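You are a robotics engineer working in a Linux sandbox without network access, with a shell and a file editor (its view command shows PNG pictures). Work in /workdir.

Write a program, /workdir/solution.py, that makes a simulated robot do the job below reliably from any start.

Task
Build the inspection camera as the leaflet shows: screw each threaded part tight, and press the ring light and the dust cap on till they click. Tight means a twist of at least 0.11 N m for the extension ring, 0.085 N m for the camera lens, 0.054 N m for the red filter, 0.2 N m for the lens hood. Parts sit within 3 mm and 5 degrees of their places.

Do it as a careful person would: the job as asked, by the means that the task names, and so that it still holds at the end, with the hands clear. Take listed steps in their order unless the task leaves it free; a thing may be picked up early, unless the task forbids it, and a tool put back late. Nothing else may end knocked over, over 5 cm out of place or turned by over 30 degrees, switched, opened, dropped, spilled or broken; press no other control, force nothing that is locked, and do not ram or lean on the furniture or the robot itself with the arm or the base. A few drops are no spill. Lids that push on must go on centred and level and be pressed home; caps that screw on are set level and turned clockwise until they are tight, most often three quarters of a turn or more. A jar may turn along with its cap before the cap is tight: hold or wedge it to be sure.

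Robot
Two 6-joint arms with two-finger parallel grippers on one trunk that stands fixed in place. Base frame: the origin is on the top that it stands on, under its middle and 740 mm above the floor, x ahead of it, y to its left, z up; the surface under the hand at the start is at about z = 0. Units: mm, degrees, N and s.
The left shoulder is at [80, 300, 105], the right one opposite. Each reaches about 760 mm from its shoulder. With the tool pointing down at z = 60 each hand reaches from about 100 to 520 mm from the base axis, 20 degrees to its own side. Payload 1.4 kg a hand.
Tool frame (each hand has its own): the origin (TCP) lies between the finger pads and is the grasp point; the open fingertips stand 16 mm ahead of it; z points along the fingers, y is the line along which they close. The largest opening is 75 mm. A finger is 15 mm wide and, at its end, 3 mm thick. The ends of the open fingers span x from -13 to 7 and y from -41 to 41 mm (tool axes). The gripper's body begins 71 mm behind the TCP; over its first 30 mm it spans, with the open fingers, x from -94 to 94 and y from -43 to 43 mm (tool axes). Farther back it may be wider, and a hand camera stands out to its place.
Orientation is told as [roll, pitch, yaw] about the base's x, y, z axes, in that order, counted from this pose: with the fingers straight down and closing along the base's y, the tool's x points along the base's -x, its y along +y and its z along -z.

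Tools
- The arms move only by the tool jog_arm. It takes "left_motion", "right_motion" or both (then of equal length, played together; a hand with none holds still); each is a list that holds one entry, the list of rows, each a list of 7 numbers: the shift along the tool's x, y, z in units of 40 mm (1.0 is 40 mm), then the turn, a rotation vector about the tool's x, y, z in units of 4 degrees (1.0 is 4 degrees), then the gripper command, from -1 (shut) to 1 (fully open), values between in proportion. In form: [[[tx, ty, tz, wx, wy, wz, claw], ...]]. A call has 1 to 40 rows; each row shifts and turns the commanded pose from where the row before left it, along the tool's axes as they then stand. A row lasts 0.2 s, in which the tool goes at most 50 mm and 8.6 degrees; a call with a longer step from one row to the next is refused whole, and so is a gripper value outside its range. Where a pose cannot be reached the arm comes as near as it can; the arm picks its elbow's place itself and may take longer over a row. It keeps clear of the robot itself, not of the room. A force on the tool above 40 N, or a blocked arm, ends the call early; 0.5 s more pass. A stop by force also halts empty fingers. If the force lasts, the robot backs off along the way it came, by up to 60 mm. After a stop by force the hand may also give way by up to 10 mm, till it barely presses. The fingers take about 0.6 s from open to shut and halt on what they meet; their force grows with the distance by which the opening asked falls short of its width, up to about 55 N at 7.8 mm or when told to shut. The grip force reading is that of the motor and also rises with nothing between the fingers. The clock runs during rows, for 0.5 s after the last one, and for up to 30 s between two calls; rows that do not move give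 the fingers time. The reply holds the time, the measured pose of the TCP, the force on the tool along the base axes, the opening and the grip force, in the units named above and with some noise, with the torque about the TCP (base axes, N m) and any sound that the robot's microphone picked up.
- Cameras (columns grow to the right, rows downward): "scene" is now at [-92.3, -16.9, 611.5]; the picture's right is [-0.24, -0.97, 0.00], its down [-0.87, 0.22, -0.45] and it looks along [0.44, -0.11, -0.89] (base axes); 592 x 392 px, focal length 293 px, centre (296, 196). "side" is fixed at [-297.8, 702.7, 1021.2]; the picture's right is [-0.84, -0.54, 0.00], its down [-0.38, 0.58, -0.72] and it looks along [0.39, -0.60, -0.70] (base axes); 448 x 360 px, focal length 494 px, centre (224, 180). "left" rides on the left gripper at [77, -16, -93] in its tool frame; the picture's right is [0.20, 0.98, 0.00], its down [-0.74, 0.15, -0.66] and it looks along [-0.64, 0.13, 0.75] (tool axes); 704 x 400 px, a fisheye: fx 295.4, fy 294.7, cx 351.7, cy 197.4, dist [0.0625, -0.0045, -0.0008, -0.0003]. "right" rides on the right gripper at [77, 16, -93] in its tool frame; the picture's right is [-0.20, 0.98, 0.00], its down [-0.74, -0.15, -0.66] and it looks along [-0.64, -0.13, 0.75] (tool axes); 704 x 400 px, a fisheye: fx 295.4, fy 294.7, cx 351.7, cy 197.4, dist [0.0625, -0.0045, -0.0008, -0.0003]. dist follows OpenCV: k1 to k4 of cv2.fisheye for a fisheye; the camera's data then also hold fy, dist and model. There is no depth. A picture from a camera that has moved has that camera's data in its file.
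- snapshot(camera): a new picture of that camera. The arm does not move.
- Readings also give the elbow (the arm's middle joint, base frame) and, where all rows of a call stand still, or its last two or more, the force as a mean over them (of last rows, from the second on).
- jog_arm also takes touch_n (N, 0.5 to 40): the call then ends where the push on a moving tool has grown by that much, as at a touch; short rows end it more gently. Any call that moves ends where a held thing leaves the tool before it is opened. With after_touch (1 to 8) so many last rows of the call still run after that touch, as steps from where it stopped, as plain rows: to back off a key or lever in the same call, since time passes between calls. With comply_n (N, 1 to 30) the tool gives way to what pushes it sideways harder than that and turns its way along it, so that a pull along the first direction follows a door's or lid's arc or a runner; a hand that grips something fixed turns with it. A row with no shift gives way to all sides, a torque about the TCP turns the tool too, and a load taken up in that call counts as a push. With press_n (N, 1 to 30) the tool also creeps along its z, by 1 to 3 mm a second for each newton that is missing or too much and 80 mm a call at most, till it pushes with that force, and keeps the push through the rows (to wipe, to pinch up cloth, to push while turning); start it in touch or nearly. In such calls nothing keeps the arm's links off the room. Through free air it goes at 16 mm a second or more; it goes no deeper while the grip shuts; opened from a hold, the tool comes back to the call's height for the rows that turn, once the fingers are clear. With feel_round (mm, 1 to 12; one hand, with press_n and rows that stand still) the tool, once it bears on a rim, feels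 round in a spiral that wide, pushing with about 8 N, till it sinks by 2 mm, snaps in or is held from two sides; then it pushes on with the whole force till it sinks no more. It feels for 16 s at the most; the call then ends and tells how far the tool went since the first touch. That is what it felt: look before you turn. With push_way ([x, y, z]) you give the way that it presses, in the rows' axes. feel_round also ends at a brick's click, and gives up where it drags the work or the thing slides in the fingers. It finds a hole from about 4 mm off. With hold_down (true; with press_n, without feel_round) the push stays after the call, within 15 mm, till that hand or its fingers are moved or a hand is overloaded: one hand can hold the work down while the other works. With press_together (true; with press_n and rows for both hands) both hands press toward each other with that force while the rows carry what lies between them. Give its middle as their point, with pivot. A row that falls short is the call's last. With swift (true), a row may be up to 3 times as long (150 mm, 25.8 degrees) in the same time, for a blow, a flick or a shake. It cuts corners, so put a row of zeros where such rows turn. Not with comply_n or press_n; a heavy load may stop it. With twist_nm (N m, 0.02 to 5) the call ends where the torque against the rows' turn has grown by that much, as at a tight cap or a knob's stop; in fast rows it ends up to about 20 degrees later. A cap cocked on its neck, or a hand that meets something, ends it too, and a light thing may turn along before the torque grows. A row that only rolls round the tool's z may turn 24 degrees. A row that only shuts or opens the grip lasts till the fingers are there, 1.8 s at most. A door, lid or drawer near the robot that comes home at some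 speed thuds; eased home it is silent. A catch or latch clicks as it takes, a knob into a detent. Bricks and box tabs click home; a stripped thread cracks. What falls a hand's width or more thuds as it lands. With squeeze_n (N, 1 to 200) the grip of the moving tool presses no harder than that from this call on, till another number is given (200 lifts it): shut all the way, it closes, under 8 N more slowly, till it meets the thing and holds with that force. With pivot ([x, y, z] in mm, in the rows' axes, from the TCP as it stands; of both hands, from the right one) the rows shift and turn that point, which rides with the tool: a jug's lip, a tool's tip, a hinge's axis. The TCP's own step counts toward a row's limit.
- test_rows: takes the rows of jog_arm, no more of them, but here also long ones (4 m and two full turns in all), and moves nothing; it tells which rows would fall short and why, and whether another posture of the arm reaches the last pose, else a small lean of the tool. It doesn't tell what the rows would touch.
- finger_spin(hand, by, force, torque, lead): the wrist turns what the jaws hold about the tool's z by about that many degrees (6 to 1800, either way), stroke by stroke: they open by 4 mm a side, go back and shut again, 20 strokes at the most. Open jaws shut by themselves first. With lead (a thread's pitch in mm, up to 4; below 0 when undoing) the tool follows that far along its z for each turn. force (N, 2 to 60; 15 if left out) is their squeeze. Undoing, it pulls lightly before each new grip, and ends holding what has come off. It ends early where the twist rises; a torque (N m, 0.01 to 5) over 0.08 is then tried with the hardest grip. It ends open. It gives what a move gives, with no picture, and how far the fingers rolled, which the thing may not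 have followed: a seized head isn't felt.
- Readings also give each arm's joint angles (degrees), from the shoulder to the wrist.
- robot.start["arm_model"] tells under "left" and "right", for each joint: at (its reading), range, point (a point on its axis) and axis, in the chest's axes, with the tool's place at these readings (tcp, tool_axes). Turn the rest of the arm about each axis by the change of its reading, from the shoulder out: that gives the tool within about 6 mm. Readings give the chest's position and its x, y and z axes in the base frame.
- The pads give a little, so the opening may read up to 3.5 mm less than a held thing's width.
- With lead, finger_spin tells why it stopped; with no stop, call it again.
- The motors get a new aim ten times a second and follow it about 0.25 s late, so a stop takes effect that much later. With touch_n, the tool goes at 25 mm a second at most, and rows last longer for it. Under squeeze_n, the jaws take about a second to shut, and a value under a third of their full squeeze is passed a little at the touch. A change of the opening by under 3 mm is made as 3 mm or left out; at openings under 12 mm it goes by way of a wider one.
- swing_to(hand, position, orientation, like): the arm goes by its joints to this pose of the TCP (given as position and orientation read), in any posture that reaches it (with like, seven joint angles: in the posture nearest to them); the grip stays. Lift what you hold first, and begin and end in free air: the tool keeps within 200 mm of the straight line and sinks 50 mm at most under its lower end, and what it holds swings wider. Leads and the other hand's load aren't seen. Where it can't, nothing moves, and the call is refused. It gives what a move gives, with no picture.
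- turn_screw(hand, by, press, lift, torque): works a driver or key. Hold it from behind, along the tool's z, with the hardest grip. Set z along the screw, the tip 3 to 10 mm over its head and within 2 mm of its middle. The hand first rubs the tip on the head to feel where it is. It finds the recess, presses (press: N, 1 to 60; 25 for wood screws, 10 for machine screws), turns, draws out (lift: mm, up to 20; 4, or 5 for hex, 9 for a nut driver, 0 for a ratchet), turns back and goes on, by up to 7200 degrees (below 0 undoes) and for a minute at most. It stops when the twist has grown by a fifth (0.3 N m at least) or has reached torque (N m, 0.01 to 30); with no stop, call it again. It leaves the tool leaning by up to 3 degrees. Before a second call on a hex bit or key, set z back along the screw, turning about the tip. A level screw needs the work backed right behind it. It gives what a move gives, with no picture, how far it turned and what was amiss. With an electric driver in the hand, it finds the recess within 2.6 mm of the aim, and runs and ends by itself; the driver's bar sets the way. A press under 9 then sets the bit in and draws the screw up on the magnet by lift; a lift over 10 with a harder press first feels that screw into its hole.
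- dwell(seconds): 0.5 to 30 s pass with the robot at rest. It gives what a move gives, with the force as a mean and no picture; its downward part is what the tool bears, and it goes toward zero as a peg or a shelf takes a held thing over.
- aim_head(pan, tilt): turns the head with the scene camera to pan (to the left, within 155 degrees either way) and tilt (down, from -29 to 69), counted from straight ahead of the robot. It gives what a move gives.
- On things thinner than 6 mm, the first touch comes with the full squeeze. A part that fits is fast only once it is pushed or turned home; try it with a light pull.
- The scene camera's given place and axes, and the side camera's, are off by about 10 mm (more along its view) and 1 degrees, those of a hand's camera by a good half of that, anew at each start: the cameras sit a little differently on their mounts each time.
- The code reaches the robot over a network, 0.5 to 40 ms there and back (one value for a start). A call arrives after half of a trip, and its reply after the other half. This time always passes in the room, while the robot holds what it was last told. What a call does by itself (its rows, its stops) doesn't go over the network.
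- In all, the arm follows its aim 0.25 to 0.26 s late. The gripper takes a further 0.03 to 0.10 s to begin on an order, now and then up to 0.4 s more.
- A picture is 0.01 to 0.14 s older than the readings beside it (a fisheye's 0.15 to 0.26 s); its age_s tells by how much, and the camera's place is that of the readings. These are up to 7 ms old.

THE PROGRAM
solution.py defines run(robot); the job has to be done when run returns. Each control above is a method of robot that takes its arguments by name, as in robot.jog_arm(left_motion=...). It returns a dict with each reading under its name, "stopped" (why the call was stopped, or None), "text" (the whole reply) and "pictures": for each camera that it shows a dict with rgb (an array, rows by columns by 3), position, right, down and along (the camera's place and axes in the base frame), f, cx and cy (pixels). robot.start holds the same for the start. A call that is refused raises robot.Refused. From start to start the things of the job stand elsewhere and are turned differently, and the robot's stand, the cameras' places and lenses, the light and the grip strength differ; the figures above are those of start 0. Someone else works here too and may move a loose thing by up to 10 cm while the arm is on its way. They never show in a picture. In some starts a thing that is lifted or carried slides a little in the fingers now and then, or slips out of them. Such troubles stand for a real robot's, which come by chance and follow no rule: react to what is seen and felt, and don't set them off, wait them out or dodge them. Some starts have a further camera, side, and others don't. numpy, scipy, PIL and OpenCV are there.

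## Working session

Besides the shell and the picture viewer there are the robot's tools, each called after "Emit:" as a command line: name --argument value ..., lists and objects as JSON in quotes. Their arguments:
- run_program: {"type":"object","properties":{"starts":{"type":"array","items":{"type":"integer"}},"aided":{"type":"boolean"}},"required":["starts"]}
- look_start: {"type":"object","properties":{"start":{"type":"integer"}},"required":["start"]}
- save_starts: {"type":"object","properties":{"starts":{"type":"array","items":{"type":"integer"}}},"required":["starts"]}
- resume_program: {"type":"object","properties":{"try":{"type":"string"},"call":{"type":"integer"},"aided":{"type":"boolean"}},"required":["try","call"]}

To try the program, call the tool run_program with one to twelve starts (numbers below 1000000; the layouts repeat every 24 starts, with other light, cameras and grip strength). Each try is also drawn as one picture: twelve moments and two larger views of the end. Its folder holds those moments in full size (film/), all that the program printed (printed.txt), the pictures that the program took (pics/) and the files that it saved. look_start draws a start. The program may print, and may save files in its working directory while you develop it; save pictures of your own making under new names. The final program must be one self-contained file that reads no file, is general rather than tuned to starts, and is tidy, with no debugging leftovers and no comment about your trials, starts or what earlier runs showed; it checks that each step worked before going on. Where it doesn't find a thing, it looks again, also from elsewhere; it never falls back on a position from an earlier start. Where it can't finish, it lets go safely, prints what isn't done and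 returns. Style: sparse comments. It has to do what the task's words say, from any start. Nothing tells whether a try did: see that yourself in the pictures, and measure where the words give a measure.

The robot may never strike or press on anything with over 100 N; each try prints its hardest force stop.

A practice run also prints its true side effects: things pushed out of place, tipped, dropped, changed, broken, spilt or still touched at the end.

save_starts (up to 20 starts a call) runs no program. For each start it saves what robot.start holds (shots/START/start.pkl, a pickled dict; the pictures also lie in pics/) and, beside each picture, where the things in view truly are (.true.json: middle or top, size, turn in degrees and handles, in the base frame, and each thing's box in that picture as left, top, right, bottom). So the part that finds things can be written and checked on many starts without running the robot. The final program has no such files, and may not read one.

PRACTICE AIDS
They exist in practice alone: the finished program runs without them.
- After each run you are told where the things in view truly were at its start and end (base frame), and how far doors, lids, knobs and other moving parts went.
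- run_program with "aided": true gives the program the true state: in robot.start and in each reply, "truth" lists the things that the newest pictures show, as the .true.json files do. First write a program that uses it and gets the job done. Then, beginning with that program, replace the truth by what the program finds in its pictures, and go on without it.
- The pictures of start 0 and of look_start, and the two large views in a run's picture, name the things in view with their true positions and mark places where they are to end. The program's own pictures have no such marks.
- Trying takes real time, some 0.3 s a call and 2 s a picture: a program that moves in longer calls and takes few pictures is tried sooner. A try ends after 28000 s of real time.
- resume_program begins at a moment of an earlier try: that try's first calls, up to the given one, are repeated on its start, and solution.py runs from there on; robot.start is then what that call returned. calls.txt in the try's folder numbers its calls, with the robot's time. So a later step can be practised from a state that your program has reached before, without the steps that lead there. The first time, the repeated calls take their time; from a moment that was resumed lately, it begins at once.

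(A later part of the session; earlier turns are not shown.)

```bash
cd /workdir; cat src/a_geometry.py src/b_vision.py src/c_parts.py
```

```text
"""Builds the inspection camera that the leaflet shows. Units: mm, degrees, N and N m."""
import re
from contextlib import suppress
from dataclasses import dataclass
from functools import cache, partial
from itertools import combinations, groupby, islice, product

import cv2
import numpy as np
from scipy.linalg import block_diag
from scipy.spatial.transform import Rotation

UP = np.array([0.0, 0.0, 1.0])
DOWN = np.diag([-1.0, 1.0, -1.0])
SIDE = {'left': 1.0, 'right': -1.0}
JOINT_LOW = np.array([-148.0, -88, 20, -88, 2, -118])
JOINT_HIGH = np.array([173.0, 118, 175, 88, 178, 118])
WRIST = np.array([-44.0, 0.0, -166.3])


# ---------------------------------------------------------------- geometry

def rx(angle):
    c, s = np.cos(np.radians(angle)), np.sin(np.radians(angle))
    return np.array([[1, 0, 0], [0, c, -s], [0, s, c]])


def ry(angle):
    c, s = np.cos(np.radians(angle)), np.sin(np.radians(angle))
    return np.array([[c, 0, s], [0, 1, 0], [-s, 0, c]])


def rz(angle):
    c, s = np.cos(np.radians(angle)), np.sin(np.radians(angle))
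    return np.array([[c, -s, 0], [s, c, 0], [0, 0, 1]])


def rotation(vector):
    return cv2.Rodrigues(np.radians(np.array(vector, float)))[0]


def pose(position=(0, 0, 0), axes=np.eye(3)):
    T = np.eye(4)
    T[:3, :3], T[:3, 3] = axes, position
    return T


def nudge(six):
    return pose(six[:3], rotation(six[3:6]))


def inverse(T):
    return pose(-T[:3, :3].T @ T[:3, 3], T[:3, :3].T)


def apply(T, points):
    return np.asarray(points) @ T[:3, :3].T + T[:3, 3]


def length(vectors):
    return np.linalg.norm(vectors, axis=-1)


def unit(vectors):
    return vectors / np.maximum(length(vectors), 1e-9)[..., None]


def heading(vector):
    return np.degrees(np.arctan2(vector[1], vector[0]))


def wrap(angle, period=360.0):
    return (angle + period / 2) % period - period / 2


def tilt(T):
    return np.degrees(np.arccos(min(1.0, abs(T[2, 2]))))


def levelled(T):
    return pose(T[:3, 3] * [1, 1, 0], rz(heading(T[:3, 0])))


def drum(place, radius, height, step=20):
    return np.array([place + rz(angle) @ [radius, 0, z] for angle in range(0, 360, step) for z in (0, height)])


# ---------------------------------------------------------------- kinematics

def linkage(hand, q):
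    """Tool pose, and a point on and the direction of each joint axis."""
    s = SIDE[hand]
    p, R = np.array([60, 300 * s, 105.0]), rz(-s * q[0])
    points, axes = [p], [-s * UP]
    for link, angle in (([20, 0, 0], q[1]), ([0, 0, 264], q[2] - 90), ([245, 0, 60], q[3] - 90)):
        p = p + R @ link
        points.append(p)
        axes.append(R[:, 1])
        R = R @ ry(angle)
    p = p + R @ [0, 0, -74]
    R = R @ rx(s * (q[4] - 90))
    points += [p, p]
    axes += [s * R[:, 0], s * R[:, 2]]
    R = R @ rz(s * q[5]) @ DOWN
    return pose(p - R @ WRIST, R), np.array(points), np.array(axes)


def forward(hand, q):
    return linkage(hand, q)[0]


def joints_for(hand, T):
    """Joint angles that put the tool at T; the elbow is left straight where T is too far."""
    s = SIDE[hand]
    w = apply(T, WRIST) - [60, 300 * s, 105]
    M = rz(-heading(w)) @ T[:3, :3] @ DOWN
    pitch, lean, roll = np.degrees([np.arctan2(M[0, 2], M[2, 2]), np.arcsin(-M[1, 2]),
                                    np.arctan2(M[1, 0], M[1, 1])])
    v = np.array([length(w[:2]) - 20, 0, w[2]]) + ry(pitch) @ [0, 0, 74]
    a, b, d = 264.0, np.hypot(245, 60), length(v)
    at_shoulder = np.arccos(np.clip((a * a + d * d - b * b) / (2 * a * d), -1, 1))
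    at_elbow = np.arccos(np.clip((a * a + b * b - d * d) / (2 * a * b), -1, 1))
    shoulder = np.degrees(np.arctan2(v[0], v[2]) - at_shoulder)
    elbow = 180 - np.degrees(at_elbow - np.arctan2(60, 245))
    return np.array([-s * heading(w), shoulder, elbow, pitch - shoulder - elbow + 180,
                     90 + s * lean, s * roll])


def joint_room(q):
    return min((q - JOINT_LOW).min(), (JOINT_HIGH - q).min())


# ---------------------------------------------------------------- pictures

CHANNELS = {'yellow': (0.5, 0.5, -1), 'red': (1, -0.5, -0.5), 'blue': (0, -1.4, 1.4),
            'pale': (1, 0, 0), 'dark': (0, -0.6, -0.4), 'grey': (1.6, -0.8, -0.4)}


class Picture:
    def __init__(self, data):
        self.rgb = np.asarray(data['rgb'], np.float32)
        self.focal = np.array([data['f'], data.get('fy', data['f'])])
        self.centre = np.array([data['cx'], data['cy']])
        self.dist = data.get('dist') if data.get('model') == 'fisheye' else None
        axes = np.column_stack([data['right'], data['down'], data['along']])
        self.given = pose(data['position'], Rotation.from_matrix(axes).as_matrix())
        self.usable = np.zeros(self.rgb.shape[:2], np.uint8)
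        self.usable[4:-4, 4:-4] = 1
        if self.dist is not None:
            rows, columns = np.indices(self.usable.shape)
            self.usable[np.hypot(columns - self.centre[0], rows - self.centre[1]) > 1.12 * data['f']] = 0
        self.channels = {}

    def project(self, points):
        """Pixels of points given in the camera's frame."""
        xy, z = points[..., :2], points[..., 2:]
        if self.dist is None:
            return xy / np.maximum(z, 1.0) * self.focal + self.centre
        r = np.maximum(length(xy), 1e-9)[..., None]
        angle = np.arctan2(r, z)
        angle = angle * np.polyval([*self.dist[::-1], 1], angle * angle)
        return xy / r * angle * self.focal + self.centre

    def channel(self, name):
        if name not in self.channels:
            self.channels[name] = cv2.GaussianBlur(self.rgb @ np.float32(CHANNELS[name]), (0, 0), 0.8)
        return self.channels[name]

    def sample(self, names, pixels):
        """Values at pixels[i, j], taken from the channel names[i]."""
        values = np.zeros(pixels.shape[:2], np.float32)
        for name in set(names):
            values[names == name] = cv2.remap(self.channel(name), pixels[names == name].astype(np.float32),
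                                              None, cv2.INTER_CUBIC, borderMode=cv2.BORDER_REPLICATE)
        return values

    def shows(self, pixels):
        height, width = self.usable.shape
        index = np.rint(pixels).astype(int)
        return self.usable[index[..., 1].clip(0, height - 1), index[..., 0].clip(0, width - 1)] > 0


class Outline:
    """Points on a thing's edges, each with its tangent and the side on which its channel falls."""

    def __init__(self, pieces):
        self.points = np.vstack([p[0] for p in pieces])
        self.tangents, self.falls = (np.vstack([np.broadcast_to(p[k], p[0].shape) for p in pieces])
                                     for k in (1, 2))
        self.channels, self.owners = (np.concatenate([np.full(len(p[0]), p[k]) for p in pieces]) for k in (3, -1))
        self.warps = block_diag(*(np.vander(np.linspace(-0.7, 0.7, len(p[0])), 3) for p in pieces))

    def keep(self, chosen):
        for name, values in vars(self).items():
            setattr(self, name, values[chosen])

    def drawn(self, picture, T):
        """Pixels and their normals, which point to the falling side."""
        pixels, ahead, aside = (picture.project(apply(T, self.points + 0.1 * step))
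                                for step in (0, self.tangents, self.falls))
        normals = unit((ahead - pixels)[:, ::-1] * [1, -1])
        return pixels, normals * np.sign(((aside - pixels) * normals).sum(1))[:, None]


def line(start, end, falls, channel, spacing=1.2):
    start, end = np.array(start, float), np.array(end, float)
    count = max(1, int(length(end - start) / spacing))
    return start + np.outer((np.arange(count) + 0.5) / count, end - start), unit(end - start), falls, channel


def circle(eye, radius, z, arc, outward, channel):
    """The 'near' or 'far' arc of a circle about z as seen from eye, or 'all' of it."""
    graze = np.arccos(min(1.0, radius / max(length(eye[:2]), 1e-6)))
    start, end = {'near': (-graze, graze), 'far': (graze, 2 * np.pi - graze), 'all': (0, 2 * np.pi)}[arc]
    count = max(1, int((end - start) * radius / 1.2))
    angles = np.radians(heading(eye)) + start + (end - start) * (np.arange(count) + 0.5) / count
    radial = np.column_stack([np.cos(angles), np.sin(angles), np.zeros(count)])
    return radial * radius + z * UP, np.cross(UP, radial), radial * outward, channel


def flanks(eye, radius, bottom, top, channel):
    graze = np.degrees(np.arccos(min(1.0, radius / max(length(eye[:2]), 1e-6))))
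    radials = [rz(heading(eye) + side * graze)[:, 0] for side in (-1, 1)]
    return [line(r * radius + bottom * UP, r * radius + top * UP, r, channel) for r in radials]


def box(eye, half, top, corner, channel):
    """Silhouette of a square block with rounded edges."""
    half, pieces = np.array([half, half, top / 2]), []
    for a, b in combinations([*np.eye(3), *-np.eye(3)], 2):
        if a @ b == 0 and sum((eye - half * UP) @ face > half @ abs(face) for face in (a, b)) == 1:
            along = np.cross(a, b)
            radius = corner if along[2] else corner / 2
            middle = half * UP + (a + b) * (half - radius)
            across = unit(np.cross(along, eye - middle))
            across = across * np.sign(across @ (a + b))
            middle = middle + across * radius
            pieces.append(line(middle - along * (half - 4), middle + along * (half - 4), across, channel))
    return pieces


def behind_tube(points, eye, tube, margin):
    """Which points an upright tube (inner, outer, bottom, top) hides from eye, all in the tube's frame."""
    inner, outer, bottom, top = np.add(tube, margin * np.array([-1, 1, -1, 1]))
    ray = eye - points
    enters, leaves = np.sort([np.clip((z - points[:, 2]) / ray[:, 2], 0, 1) for z in (bottom, top)], axis=0)
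    nearest = -(points[:, :2] * ray[:, :2]).sum(1) / np.maximum((ray[:, :2] ** 2).sum(1), 1e-9)
    radii = [length(points[:, :2] + along[:, None] * ray[:, :2])
             for along in (enters, leaves, np.clip(nearest, enters, leaves))]
    return (leaves > enters) & (np.min(radii, axis=0) < outer) & (np.max(radii, axis=0) > inner)


def find_edges(picture, outline, T, span):
    """Nearest strong edge across each outline point: its pixel, normal and strength."""
    pixels, normals = outline.drawn(picture, T)
    steps = np.arange(-span - 1, span + 1.01, 0.5)
    profile = picture.sample(outline.channels, pixels[:, None] + steps[:, None] * normals[:, None])
    fall = profile[:, :-2] - profile[:, 2:]
    before, here, after = fall[:, :-2], fall[:, 1:-1], fall[:, 2:]
    peaks = here * ((here >= before) & (here > after))
    best = np.arange(len(pixels)), np.argmax(peaks * np.exp(-0.5 * (steps[2:-2] / span) ** 2), 1)
    bend = np.maximum(2 * here[best] - before[best] - after[best], 1e-6)
    shift = steps[2:-2][best[1]] + np.clip(0.25 * (after[best] - before[best]) / bend, -0.25, 0.25)
    return pixels + shift[:, None] * normals, normals, np.maximum(peaks[best], 0)


class Fit:
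    """Pose of a thing in a camera's frame, from its edges. model(T) gives its outline at T."""

    def __init__(self, picture, model, guess, covariance, spans=(6, 6, 5, 4, 3, 2, 2)):
        self.pose, self.unbiased, self.support, self.count = guess, guess, 0.0, 0
        self.information = np.zeros((6, 6))
        prior, moved = np.linalg.inv(covariance), np.zeros(6)
        for span in spans:
            outline = model(self.pose)
            outline.keep(picture.shows(picture.project(apply(self.pose, outline.points))))
            self.count = len(outline.points)
            if self.count < 15:
                self.support = 0.0
                return
            edges, normals, strength = find_edges(picture, outline, self.pose, span)

            def misses(T):
                return ((edges - picture.project(apply(T, outline.points))) * normals).sum(1)

            miss = misses(self.pose)
            slopes = np.column_stack([(miss - misses(self.pose @ nudge(d * 0.01))) / 0.01 for d in np.eye(6)])
            # Whole edges can be off together, by blur and by errors in the part's sizes.
            shared = np.hstack([outline.warps * np.hypot(0.25, 0.15 * picture.focal[0] / length(self.pose[:3, 3])),
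                                0.3 * normals])
            step = np.zeros(6)
            for _ in range(4):
                weight = np.clip(strength / 8, 0, 1) ** 2 / (1 + ((miss - slopes @ step) / (0.5 * span)) ** 2) ** 2
                weight = weight[:, None] / 0.7 ** 2
                absorbed = np.linalg.solve(np.eye(shared.shape[1]) + shared.T @ (weight * shared), shared.T @ (weight * slopes))
                gain = (weight * (slopes - shared @ absorbed)).T
                self.information = gain @ slopes
                step = np.linalg.solve(self.information + prior, gain @ miss - prior @ moved)
            self.pose, moved = self.pose @ nudge(step), moved + step
            self.support = np.mean((np.abs(misses(self.pose)) < 1.2) & (strength > 2.5))
        self.unbiased = self.pose @ nudge(np.linalg.solve(self.information + prior / 10, prior @ moved))


def search(picture, model, guess, covariance, yaws=(0,)):
    """Best match among the likeliest poses for each shift of a thing in the picture."""
    def middle(six):
        return picture.project(apply(guess @ nudge(six), centre))

    centre = model(guess).points.mean(0)
    slopes = np.column_stack([middle(d / 2) - middle(-d / 2) for d in np.eye(6)])
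    precision = np.linalg.inv(slopes @ covariance @ slopes.T)
    shifts = np.mgrid[-90:91:2, -90:91:2].reshape(2, -1).T
    shifts = shifts[((shifts @ precision) * shifts).sum(1) < 3.5 ** 2]
    likeliest, matches = covariance @ slopes.T @ precision, []
    for yaw in yaws:
        turned = pose(axes=rz(yaw))
        outline = model(guess @ turned)
        outline.keep(slice(None, None, max(1, len(outline.points) // 60)))
        pixels, normals = (a[:, None] for a in outline.drawn(picture, guess @ turned))
        pixels = pixels + sum(shift[:, None] * (outline.drawn(picture, guess @ nudge(six) @ turned)[0][:, None] - pixels)
                              for shift, six in zip(shifts.T, likeliest.T))
        inner, outer = (picture.sample(outline.channels, pixels + k * normals) for k in (-2, 2))
        scores = (np.tanh((inner - outer) / 20) * picture.shows(pixels)).mean(0)
        matches.append((scores.max(), guess @ nudge(likeliest @ shifts[scores.argmax()]) @ turned))
    return max(matches, key=lambda match: match[0])[1]


# ---------------------------------------------------------------- the parts

@dataclass(eq=False)
class Part:
    name: str
    radius: float
    height: float
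    grip: float         # height of the fingertips over its foot
    seat: float         # height of its foot in the finished camera
    edges: tuple        # (arc, radius, z, outward, channel) or ('flanks', radius, bottom, top, channel)
    tubes: tuple        # (inner, outer, bottom, top)
    twist: float = 0.0
    clicks: bool = False
    period: float = 0.0  # the turn after which it looks the same, if it is not round

    def __post_init__(self):
        self.whole, self.lie = self, np.eye(4)
        self.width = 2 * (self.radius if self.period else self.tubes[-1][1])
        self.reach = self.radius * (1.42 if self.period else 1)
        self.corners = np.vstack([drum(bottom * UP, outer, top - bottom, 60) for _, outer, bottom, top
                                  in ([(0, self.reach, 0, self.height)] if self.period else self.tubes)])

    def pieces(self, eye):
        found = []
        for kind, radius, z, more, channel in self.edges:
            if kind == 'box':
                found += box(eye, radius, z, more, channel)
            elif kind == 'flanks':
                found += flanks(eye, radius, z, more, channel)
            else:
                found.append(circle(eye, radius, z, kind, more, channel))
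        return found


class Fallen(Part):
    """A part known by its silhouette, pitched about y: 90 is on its side and 180 on its head."""

    def __init__(self, whole, pitch):
        lie = pose(axes=ry(pitch)) @ pose(-whole.height / 2 * UP)
        heights = apply(lie, whole.corners)[:, 2]
        super().__init__(whole.name, whole.radius, np.ptp(heights), max(5, -heights.min() - 3), 0, (), whole.tubes,
                         period=360 * (pitch % 180 > 0))
        self.whole, self.pitch, self.lie = whole, pitch, pose(-heights.min() * UP) @ lie
        self.tubes, self.width, self.corners = (), 2 * whole.radius, apply(self.lie, whole.corners)

    def pieces(self, eye):
        eye, channel, edges = apply(inverse(self.lie), eye), self.whole.edges[0][-1], []
        for inner, outer, bottom, top in self.whole.tubes:
            edges += flanks(eye, outer, bottom, top, channel)
            for radius, outward in [(outer, 1), (inner, -1)][:1 + (inner > 0)]:
                for z, end in ((bottom, -UP), (top, UP)):
                    points, tangents, falls, _ = circle(eye, radius, z, 'all', outward, channel)
                    edges.append((points, tangents, falls + end, channel))
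        shown = [~np.any([behind_tube(2 * points - eye, eye, tube, -0.15) for tube in self.whole.tubes], axis=0)
                 for points, *_ in edges]
        if self.whole is LENS and unit(eye)[2] < -0.3:
            edges += [circle(eye, 8.3, 0, 'all', -1, 'pale'), circle(eye, 12.5, 3.5, 'near', 1, 'pale')]
            shown += [slice(None)] * 2
        return [(apply(self.lie, points[kept]),
                 *(np.broadcast_to(d, points.shape)[kept] @ self.lie[:3, :3].T for d in directions), channel)
                for kept, (points, *directions, channel) in zip(shown, edges)]


BODY = Part('camera body', 28, 48, 27, 0,
            (('box', 27.9, 41, 4, 'blue'), ('far', 18, 47.5, -1, 'blue'),
             ('near', 17.9, 47.3, 1, 'pale'), ('near', 13.2, 47.4, -1, 'pale')),
            ((13.5, 18, 41, 48),), period=90)
EXTENSION = Part('extension ring', 15.5, 16, 6.5, 44,
                 (('far', 15.5, 15.6, 1, 'yellow'), ('near', 14.9, 3.3, 1, 'yellow'), ('flanks', 15.6, 5, 15, 'yellow')),
                 ((10.5, 12.8, 0, 4.5), (12.5, 15.5, 4.5, 16)), twist=0.11)
LENS = Part('camera lens', 16, 38, 20, 56.2,
            (('far', 15.9, 37.3, 1, 'dark'), ('near', 15.9, 4.6, 1, 'dark'), ('flanks', 16.3, 6, 30, 'dark')),
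            ((-1, 12.5, 0, 5), (-1, 16, 5, 38)), twist=0.085)
FILTER = Part('red filter', 16, 12, 5, 91,
              (('far', 16, 12, 1, 'red'), ('near', 16, 3.4, 1, 'red'), ('flanks', 16, 4, 11, 'red'),
               ('near', 16.2, 10.7, 1, 'red')),
              ((-1, 13, 0, 3), (-1, 16, 3, 12)), twist=0.054)
LIGHT = Part('ring light', 27, 58, 14, 42,
             (('far', 26.7, 58, 1, 'grey'), ('near', 26.9, 57.9, 1, 'grey'), ('near', 25.2, 57.7, -1, 'pale'),
              ('far', 25.1, 57, -1, 'pale'), ('far', 19.2, 51.9, 1, 'pale')),
             ((18, 27, 0, 52), (25.2, 27, 52, 57)), clicks=True)
DIFFUSER = Part('diffuser ring', 24.4, 12, 6.5, 94,
                (('far', 24.4, 11.8, 1, 'grey'), ('near', 24.3, 0.3, 1, 'pale'), ('flanks', 24.2, 1, 11, 'grey'),
                 ('near', 17.6, 11.9, -1, 'pale')),
                ((17.6, 24.4, 0, 12),))
HOOD = Part('lens hood', 29, 21, 7, 93.1,
            (('far', 29.3, 20.4, 1, 'dark'), ('near', 29, 0, 1, 'dark'), ('flanks', 29.5, 1, 20, 'dark'),
             ('near', 21.9, 20, -1, 'dark')),
            ((27.3, 29.2, 0, 14), (21.9, 29.2, 14, 20.4)), twist=0.2)
CAP = Part('dust cap', 26, 20, 8.5, 110.2,
           (('far', 26, 6.5, 1, 'yellow'), ('near', 25.9, 5.2, 1, 'yellow')),
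           ((-1, 21, 0, 5), (-1, 26, 5, 7), (-1, 11, 7, 20)), clicks=True)
PARTS = (BODY, EXTENSION, LENS, FILTER, LIGHT, DIFFUSER, HOOD, CAP)
ON_SIDE = {part: Fallen(part, 139 if part is CAP else 90) for part in PARTS[1:]}
ON_HEAD = {part: Fallen(part, 180) for part in (EXTENSION, LENS, LIGHT, HOOD, CAP)}

FINGERTIP = 16.7
FINGER_EDGE = np.array([[7.24, 20.25, -41.22], [7.27, 7.58, -10.72], [7.32, 2.68, 16.94], [6.6, 0.13, 16.65],
                        [-3.57, 0.05, 16.6], [-16.29, 0.11, 2.87], [-24.38, 0.62, -6.12], [-40.29, 0.06, -18.31]])
FINGER_ROOT = np.array([[-94, 0, -65], [8, 0, -70], [8, 32, -70], [8, 28, -58]])
MOUNT = {'left': (77.55, -16.17, -93.14, -34.35, -27.95, 74.69),
         'right': (77.52, 16.06, -93.26, -29.49, -36.24, 96.81)}


def on_finger(points, opening, side):
    return (points + [0, opening / 2, 0]) * [1, side, 1]


def finger_outline(opening):
    pieces = []
    for side in (-1, 1):
        corners = on_finger(FINGER_EDGE, opening, side)
        for k, falls in enumerate([(0, side, 0)] * 2 + [(1, 0, 1)] + [(0, -side, 0)] * 4):
            pieces.append(line(corners[k], corners[k + 1], np.array(falls), 'dark'))
    return Outline(pieces)


def mask_fingers(picture, mount, opening):
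    for side in (-1, 1):
        corners = on_finger(np.vstack([FINGER_EDGE, FINGER_ROOT]), opening, side)
        border = np.vstack([np.linspace(a, b, 5) for a, b in zip(corners, np.roll(corners, -1, 0))])
        pixels = np.rint(picture.project(apply(inverse(mount), border))).astype(np.int32)
        cv2.fillPoly(picture.usable, [pixels], 0)
        cv2.polylines(picture.usable, [pixels], True, 0, 9)
    picture.usable[305:] = 0


def stack_outline(stack, T, blockers=(), ignoring=None):
    """Visible edges of {part: height} on one axis at T; blockers are other [(part, pose)] in view."""
    eye = inverse(T)[:3, 3]
    pieces = [(points + height * UP, *rest, part.name) for part, height in stack.items() if part is not ignoring
              for points, *rest in part.pieces(eye - height * UP)]
    outline = Outline(pieces)
    for part, at in [(part, T @ pose(height * UP)) for part, height in stack.items()] + list(blockers):
        points, own = apply(inverse(at) @ T, outline.points), outline.owners == part.name
        hidden = np.zeros(len(points), bool)
        for tube in part.tubes + ((-1, 38, 0, 41),) * (part is BODY and part not in stack):
            for chosen, margin in ((own, -0.8), (~own, 1.3 if part in stack else 2)):
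                hidden[chosen] |= behind_tube(points[chosen], inverse(at)[:3, 3], tube, margin)
        outline.keep(~hidden)
    return outline
```

```bash
cd /workdir; cat src/d_belief.py src/d_spotting.py src/e_arm.py
```

```text
# ---------------------------------------------------------------- estimation

def gap(a, b):
    """The nudge that takes pose a to pose b."""
    T = inverse(a) @ b
    return np.r_[T[:3, 3], np.degrees(cv2.Rodrigues(T[:3, :3])[0].ravel())]


class Belief:
    """Kalman filter over unknowns of six numbers each: a small change of a reference pose."""

    def __init__(self):
        self.slots, self.references = {}, {}
        self.mean, self.covariance = np.zeros(0), np.zeros((0, 0))

    def reset(self, key, spread, reference=np.eye(4), mean=0.0):
        if key not in self.slots:
            self.slots[key] = np.arange(6) + len(self.mean)
            self.mean, self.covariance = np.pad(self.mean, (0, 6)), np.pad(self.covariance, (0, 6))
        self.references[key] = reference
        self.forget(key, np.ones(6), mean, spread)

    def forget(self, key, share, mean, spread):
        slot = self.slots[key]
        self.mean[slot] += share * (mean - self.mean[slot])
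        self.covariance[slot] *= (1 - share)[:, None]
        self.covariance[:, slot] *= 1 - share
        self.loosen(key, np.sqrt(1 - (1 - share) ** 2) * spread)

    def loosen(self, key, spread):
        self.covariance[self.slots[key], self.slots[key]] += np.square(spread)

    def numbers(self, key):
        return self.mean[self.slots[key]]

    def pose(self, key):
        return self.references[key] @ nudge(self.numbers(key))

    def slopes(self, function, keys):
        value, slopes = function(), np.zeros((6, len(self.mean)))
        for index in np.concatenate([self.slots[key] for key in keys]):
            self.mean[index] += 0.01
            slopes[:, index] = gap(value, function()) / 0.01
            self.mean[index] -= 0.01
        return value, slopes

    def doubt(self, function, keys):
        slopes = self.slopes(function, keys)[1]
        return slopes @ self.covariance @ slopes.T

    def derive(self, key, function, keys, kept, spread):
        """Makes key the pose that function gives; kept says which of its errors carry over."""
        value, slopes = self.slopes(function, keys)
        change = np.eye(len(self.mean))
        change[self.slots[key]] = slopes * np.array(kept)[:, None]
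        self.covariance = change @ self.covariance @ change.T
        self.references[key], self.mean[self.slots[key]] = value, 0.0
        self.loosen(key, spread)

    def observe(self, function, keys, seen, information, gate=30.0):
        """Takes in a sighting of the pose that function gives, unless it is too surprising."""
        before = self.mean.copy()
        for _ in range(3):
            value, slopes = self.slopes(function, keys)
            miss = slopes @ (self.mean - before) - gap(seen, value)
            trust = np.linalg.solve(np.eye(6) + information @ slopes @ self.covariance @ slopes.T, information)
            gain = self.covariance @ slopes.T @ trust
            step = before + gain @ miss - self.mean
            self.mean = self.mean + step
            if np.abs(step).max() < 0.3:
                break
        self.surprise = miss @ trust @ miss  # DEV
        if miss @ trust @ miss > gate:
            self.mean = before
            return False
        self.covariance = self.covariance - gain @ slopes @ self.covariance
        self.covariance = (self.covariance + self.covariance.T) / 2
        return True


# ---------------------------------------------------------------- spotting things on the mat

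TABLE = np.stack(np.meshgrid(np.arange(-110, 570, 2.0), np.arange(-570, 500, 2.0), 0.0, indexing='ij'), -1)[:, :, 0]
# Each part from above: the least score, a height, the radius of bare mat round it, and rings (inner, outer, colour).
RINGS = {BODY: (0.1, 28, 62, (10, 32, 'blue')),
         EXTENSION: (0.25, 10, 25, (11, 15, 'yellow')),
         CAP: (0.4, 7, 34, (0, 14, 'yellow'), (18, 23, 'yellow')),
         FILTER: (0.18, 9, 25, (12, 15, 'red')),
         DIFFUSER: (0.5, 10, 34, (18, 23, 'white'), (0, 10, 'mat')),
         HOOD: (0.42, 15, 40, (23, 28, 'dark'), (0, 10, 'mat')),
         LIGHT: (0.35, 57, 34, (0, 14, 'dim'), (20, 26, 'grey')),
         LENS: (0.4, 20, 35, (7, 14, 'dark'))}


def colour_maps(picture):
    rgb = cv2.GaussianBlur(picture.rgb, (0, 0), 0.5) + 4
    red, blue = rgb[..., 0] / rgb[..., 1], rgb[..., 2] / rgb[..., 1]
    teal = (np.abs(red - 0.72) < 0.14) & (np.abs(blue - 0.97) < 0.14)
    rgb = rgb / (np.median(rgb[teal], 0) if teal.any() else 255)
    red, light, blue = rgb[..., 0] / rgb[..., 1], rgb[..., 1], rgb[..., 2] / rgb[..., 1]

    def ramp(values, start, end):
        return np.clip((values - start) / (end - start), 0, 1).astype(np.float32)

    plain = ramp(np.abs(blue - 1), 0.3, 0.17)
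    mat = ramp(np.abs(red - 1), 0.22, 0.12) * plain * ramp(light, 0.25, 0.4)
    grey = ramp(red, 1.08, 1.2) * ramp(red, 1.8, 1.6) * plain
    return {'mat': mat, 'any': 1 - mat,
            'dark': ramp(light, 0.85, 0.6) * (1 - mat) * ramp(red, 2.0, 1.7) * ramp(blue, 2.0, 1.5),
            'dim': ramp(light, 0.8, 0.55), 'grey': grey * ramp(light, 0.4, 0.65), 'white': grey * ramp(light, 1.0, 1.3),
            'yellow': ramp(blue, 0.8, 0.6) * ramp(red, 1.2, 1.4), 'blue': ramp(blue, 1.2, 1.45),
            'red': ramp(red, 1.6, 2.2) * ramp(blue, 0.65, 0.85)}


def from_above(colour, picture, camera, height):
    pixels = picture.project(apply(inverse(camera), TABLE + height * UP)).astype(np.float32)
    return cv2.remap(colour * picture.usable, pixels, None, cv2.INTER_LINEAR)


def share(plan, kernel):
    return np.maximum(cv2.filter2D(plan, -1, (kernel / kernel.sum()).astype(np.float32)), 0)


def spot(colours, picture, camera, pattern, weights):
    """The place on the table that looks most like the pattern, or None."""
    least, height, bare, *rings = pattern
    radius = 2 * np.hypot(*np.mgrid[-33:34, -33:34])
    score = share(from_above(colours['mat'], picture, camera, height), np.abs(radius - bare) <= 3) ** 3
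    for inner, outer, colour in rings:
        score = score * share(from_above(colours[colour], picture, camera, height), (radius >= inner) & (radius <= outer))
    score = score * weights * (score == cv2.dilate(score, np.ones((15, 15))))
    log('spot', rings[0], score.max() / weights.max())
    return TABLE[np.unravel_index(score.argmax(), score.shape)] if score.max() > least else None


def colour_share(picture, part, T):
    """How much of a part at T, in the camera's frame, shows the part's colour."""
    _, height, _, (inner, outer, colour), *_ = RINGS[part]
    pixels = picture.project(apply(T, drum(height * UP, (inner + outer) / 2, 0, 5)))
    return cv2.remap(colour_maps(picture)[colour], np.float32([pixels]), None, cv2.INTER_LINEAR).mean()


def paint_out(colours, picture, camera, points, kept=0.0):
    """Makes the picture show bare mat where these points are."""
    points = apply(inverse(camera), points)
    if points[:, 2].min() > 5:
        hull = cv2.convexHull(np.rint(picture.project(points)).astype(np.int32))
        covered = cv2.fillConvexPoly(np.zeros_like(picture.usable), hull, 1) > 0
        for name, colour in colours.items():
            colour[covered] = 1 if name == 'mat' else kept * colour[covered]


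def spot_leaflet(colours, picture, camera):
    """The middle of the leaflet's lower edge, with x pointing away from the robot."""
    mat, paper = (from_above(colours[name], picture, camera, 0) for name in ('mat', 'grey'))
    offsets, matches = 2.0 * np.moveaxis(np.mgrid[-50:51, -120:121], 0, -1), []
    for yaw in range(-15, 16, 3):
        x, y = np.moveaxis(offsets @ rz(yaw)[:2, :2], -1, 0)
        score = (share(mat, (np.abs(x + 10) < 10) & (np.abs(y) < 210)) * (TABLE[..., 0] > 340)
                 * share(paper, (np.abs(x - 10) < 10) & (np.abs(y) < 215)))
        matches.append((score.max(), pose(TABLE[np.unravel_index(score.argmax(), score.shape)], rz(yaw))))
    return max(matches, key=lambda match: match[0])


# ---------------------------------------------------------------- one arm

FRICTION = np.array([0.37, 1.17, 1.05, 1.05, 1.0, 0.85])  # degrees that a joint trails its aim
SAG = np.array([0, 0.14, 0.25, 0, 0, 0])
STIFFNESS = np.array([80, 80, 80, 10, 10, 10.0])          # N m per radian
LAG = np.array([0.3, 0.3, 0.3, 0.75, 0.75, 0.75])         # rows
PLAY = np.array([0.19, 0.06, 0.02, 0.05, 0.1, 0.06])
DRIFT = np.array([1, 1, 1, 2, 2, 2]) * 0.003
WIDEST = 75.0
BODY_WEIGHT = 3.0


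class Trouble(Exception):
    pass


class Lost(Trouble):
    def __init__(self, part):
        super().__init__(f'the {part.name} is not where it was')
        self.part = part


def read_pose(reply, hand):
    axes = Rotation.from_euler('xyz', reply[hand + '_orientation'], degrees=True).as_matrix()
    return pose(reply[hand + '_position'], axes @ DOWN)


def friction(way):
    return FRICTION * way - SAG


def between(a, b, step, turn=7.0):
    """Poses from a (left out) to b."""
    shift, spin = b[:3, 3] - a[:3, 3], gap(a, b)[3:]
    count = int(max(length(shift) / step, length(spin) / turn)) + 1
    return [pose(a[:3, 3] + shift * k / count, a[:3, :3] @ rotation(spin * k / count)) for k in range(1, count + 1)]


class Arm:
    """Moves by true tool poses; the belief holds how these differ from the readings."""

    def __init__(self, robot, belief, hand):
        self.robot, self.belief, self.hand = robot, belief, hand
        self.foot = np.array([60, 300 * SIDE[hand], 0])
        self.keys = self.offsets, self.play, self.base, self.flange, self.mount = [(hand, k) for k in range(5)]
        belief.reset(self.offsets, [0.5, 0.6, 0.7, 2.5, 2.5, 2.5], mean=np.array([0, 0.7, 0, 0, 0, 0]))
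        belief.reset(self.play, PLAY)
        belief.reset(self.base, [9, 6, 3, 0.4, 0.4, 0.1], pose(self.foot, ry(-0.65)))
        belief.reset(self.flange, [1.2, 1.2, 1.2, 0.4, 0.4, 0.4], nudge([-1.4, 0, -2, 0.2, -0.4, 0]))
        belief.reset(self.mount, [4, 4, 9, 0.6, 0.6, 0.6], nudge(MOUNT[hand]))
        start = read_pose(robot.start, hand)
        self.given_mount = inverse(start) @ Picture(robot.start['pictures'][hand]).given
        self.q, self.aim, self.width, self.holding = joints_for(hand, start), None, WIDEST, None
        self.clicked = False
        self.read(robot.start)

    def read(self, reply):
        self.reply, self.opening = reply, reply[self.hand + '_opening']
        self.clicked |= bool(re.search('snap|click', str(reply.get('heard'))))
        self.note(read_pose(reply, self.hand))

    def note(self, reading):
        q = joints_for(self.hand, reading)
        moved = np.clip((np.abs(q - self.q) - 0.06) / (2 * PLAY), 0, 1)
        way = np.sign(q - self.q) if self.aim is None else np.clip((self.aim - q) / 0.25, -1, 1)
        self.belief.forget(self.play, moved, -PLAY * way, 0.6 * PLAY)
        self.belief.loosen(self.offsets, DRIFT * np.sqrt(length((q - self.q)[:5])))
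        self.q = q

    def tool(self, q=None):
        belief = self.belief
        q = (self.q if q is None else q) + belief.numbers(self.offsets) + belief.numbers(self.play)
        return belief.pose(self.base) @ pose(-self.foot) @ forward(self.hand, q) @ belief.pose(self.flange)

    def camera(self):
        return self.tool() @ self.belief.pose(self.mount)

    def joints(self, T):
        belief = self.belief
        T = pose(self.foot) @ inverse(belief.pose(self.base)) @ T @ inverse(belief.pose(self.flange))
        return joints_for(self.hand, T) - belief.numbers(self.offsets) - belief.numbers(self.play)

    def pointing(self, position, roll, lean=0.0):
        """Tool pointing down, turned by roll from the line to the arm's foot, leaning about its closing line."""
        return pose(position, rz(heading(position - self.foot) + roll) @ DOWN @ ry(lean))

    def stance(self, T=None):
        T = self.tool() if T is None else T
        return wrap(heading(T[:3, 1]) - 90 - heading(T[:3, 3] - self.foot)), np.degrees(np.arcsin(T[2, 0]))

    def raised(self, T, rise=0.0):
        """T lifted by rise, and tipped outward if the joints need that."""
        place = T[:3, 3] + rise * UP
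        axis = unit(np.cross(place - self.foot, UP))
        tipped = (pose(place, rotation(angle * axis) @ T[:3, :3]) for angle in range(0, 26, 2))
        return next((high for high in tipped if joint_room(self.joints(high)) > 3), pose(place, T[:3, :3]))

    def jacobian(self, q, point=(0, 0, 0)):
        T, points, axes = linkage(self.hand, q + self.belief.numbers(self.offsets))
        return np.radians(np.cross(axes, apply(T, point) - points).T)

    def snapshot(self):
        picture = Picture(self.robot.snapshot(camera=self.hand)['pictures'][self.hand])
        self.note(picture.given @ inverse(self.given_mount))
        return picture

    def swing(self, q):
        T = forward(self.hand, q)
        angles = Rotation.from_matrix(T[:3, :3] @ DOWN).as_euler('xyz', degrees=True)
        reply = self.robot.swing_to(hand=self.hand, position=T[:3, 3].tolist(), orientation=angles.tolist(),
                                    like=np.insert(q, 2, 0).tolist())
        self.aim = q
        self.read(reply)

    def reset_aim(self):
        """The commanded pose drifts over many rows; this sets it to where the arm stands."""
        with suppress(self.robot.Refused):
            self.swing(self.q)

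    def rows(self, poses):
        poses = [forward(self.hand, self.aim)] + poses
        return [(gap(a, b) / [40, 40, 40, 4, 4, 4]).tolist() + [2 * self.width / WIDEST - 1]
                for a, b in zip(poses, poses[1:])]

    def allows(self, way, end=()):
        """Asks whether the arm can go this way, and on through the poses of end, without meeting the robot."""
        way = way[::-(1 + len(way) // 30)][::-1]
        rows = self.rows([forward(self.hand, self.joints(T)) for T in [*way, *end]])
        short = self.robot.test_rows(**{self.hand + '_motion': [rows]}).get(self.hand + ' hand would fall short', '')
        log('tested', len(way), len(end), short[:90])
        return all(end and int(row) <= len(way) for row in re.findall(r'\d+', short.partition('(')[0]))

    def send(self, aims, **options):
        """Runs the commanded pose through these joint angles."""
        aims, poses = np.clip(aims, JOINT_LOW + 0.3, JOINT_HIGH - 0.3), [forward(self.hand, self.aim)]
        for aim in aims:
            poses += between(poses[-1], forward(self.hand, aim), 48, 8.5)
        rows, self.aim = self.rows(poses[1:]), aims[-1]
        for first in range(0, len(rows), 40):
            self.read(self.robot.jog_arm(**{self.hand + '_motion': [rows[first:first + 40]]}, **options))
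            halted = self.reply['stopped'] or any('out of reach' in key for key in self.reply)
            if halted:
                self.aim = self.q
                self.reset_aim()
            if self.holding and self.opening < self.holding.width - 5:
                part, self.holding = self.holding, None
                raise Lost(part)
            if halted:
                raise Trouble(f'the {self.hand} arm was halted')

    def pressing(self, q, force):
        """How far the aim must lie beyond q for a downward force."""
        return -np.degrees(np.degrees(self.jacobian(q)[2]) * force / 1000 / STIFFNESS)

    def follow(self, poses, push=0.0, rest=3):
        """Leads each joint by its friction and lag, so that the tool itself keeps to the poses."""
        path = np.array([self.joints(T) for T in poses])
        steps = np.diff(np.vstack([self.q, path, path[-1]]), axis=0)
        aims = path + friction(np.clip(steps[:-1] / 0.05, -1, 1)) + LAG * steps[1:]
        aims += [self.pressing(q, push - BODY_WEIGHT * (self.holding is BODY)) for q in path]
        self.send(list(aims) + [aims[-1]] * rest)

    def move(self, T, step=25.0, push=0.0):
        self.follow(between(self.tool(), T, step), push)

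    def turn(self, T, centre, angle, step, push=0.0):
        """Turns the tool from T on, clockwise about the plumb line through centre."""
        angles = np.linspace(0, angle, int(abs(angle) / step) + 2)[1:]
        self.follow([pose(centre, rz(-a)) @ pose(-centre) @ T for a in angles], push)

    def twist(self):
        return self.reply[self.hand + '_ft_torque'][2]

    def settle(self, T, point=(0, 0, FINGERTIP), across=0.7, along=1.2, tries=8):
        """Brings a point of the tool to where it lies at T: the height first, then the wrist trims sideways."""
        stuck = np.zeros(6)
        for _ in range(tries):
            miss = apply(T, point) - apply(self.tool(), point)
            q, change = self.q, self.joints(T) - self.q
            if abs(miss[2]) < along and np.abs(change[:3]).max() < 0.7 and abs(change[5]) < 2:
                if length(miss[:2]) < across:
                    return
                change = np.r_[0, 0, 0, np.linalg.solve(self.jacobian(q, point)[:2, 3:5], miss[:2]), 0]
            way = np.sign(change) * (np.abs(change) > 0.08)
            kick = 0.5 * (np.abs(change) < 0.6) + 0.3 * stuck
            self.send([q + change + friction(way * lead) for lead in [1 + kick] + [1 + 0.2 * stuck] * 3 + [0.5]])
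            stuck = (stuck + 1) * ((self.q - q) * way < 0.3 * change * way)
        log('unsettled', miss)

    def relax(self):
        self.follow([self.tool()], rest=1)

    def grip(self, width, squeeze=200.0):
        self.width = float(min(width, WIDEST))
        self.send([self.aim] * 2, squeeze_n=float(squeeze))
```

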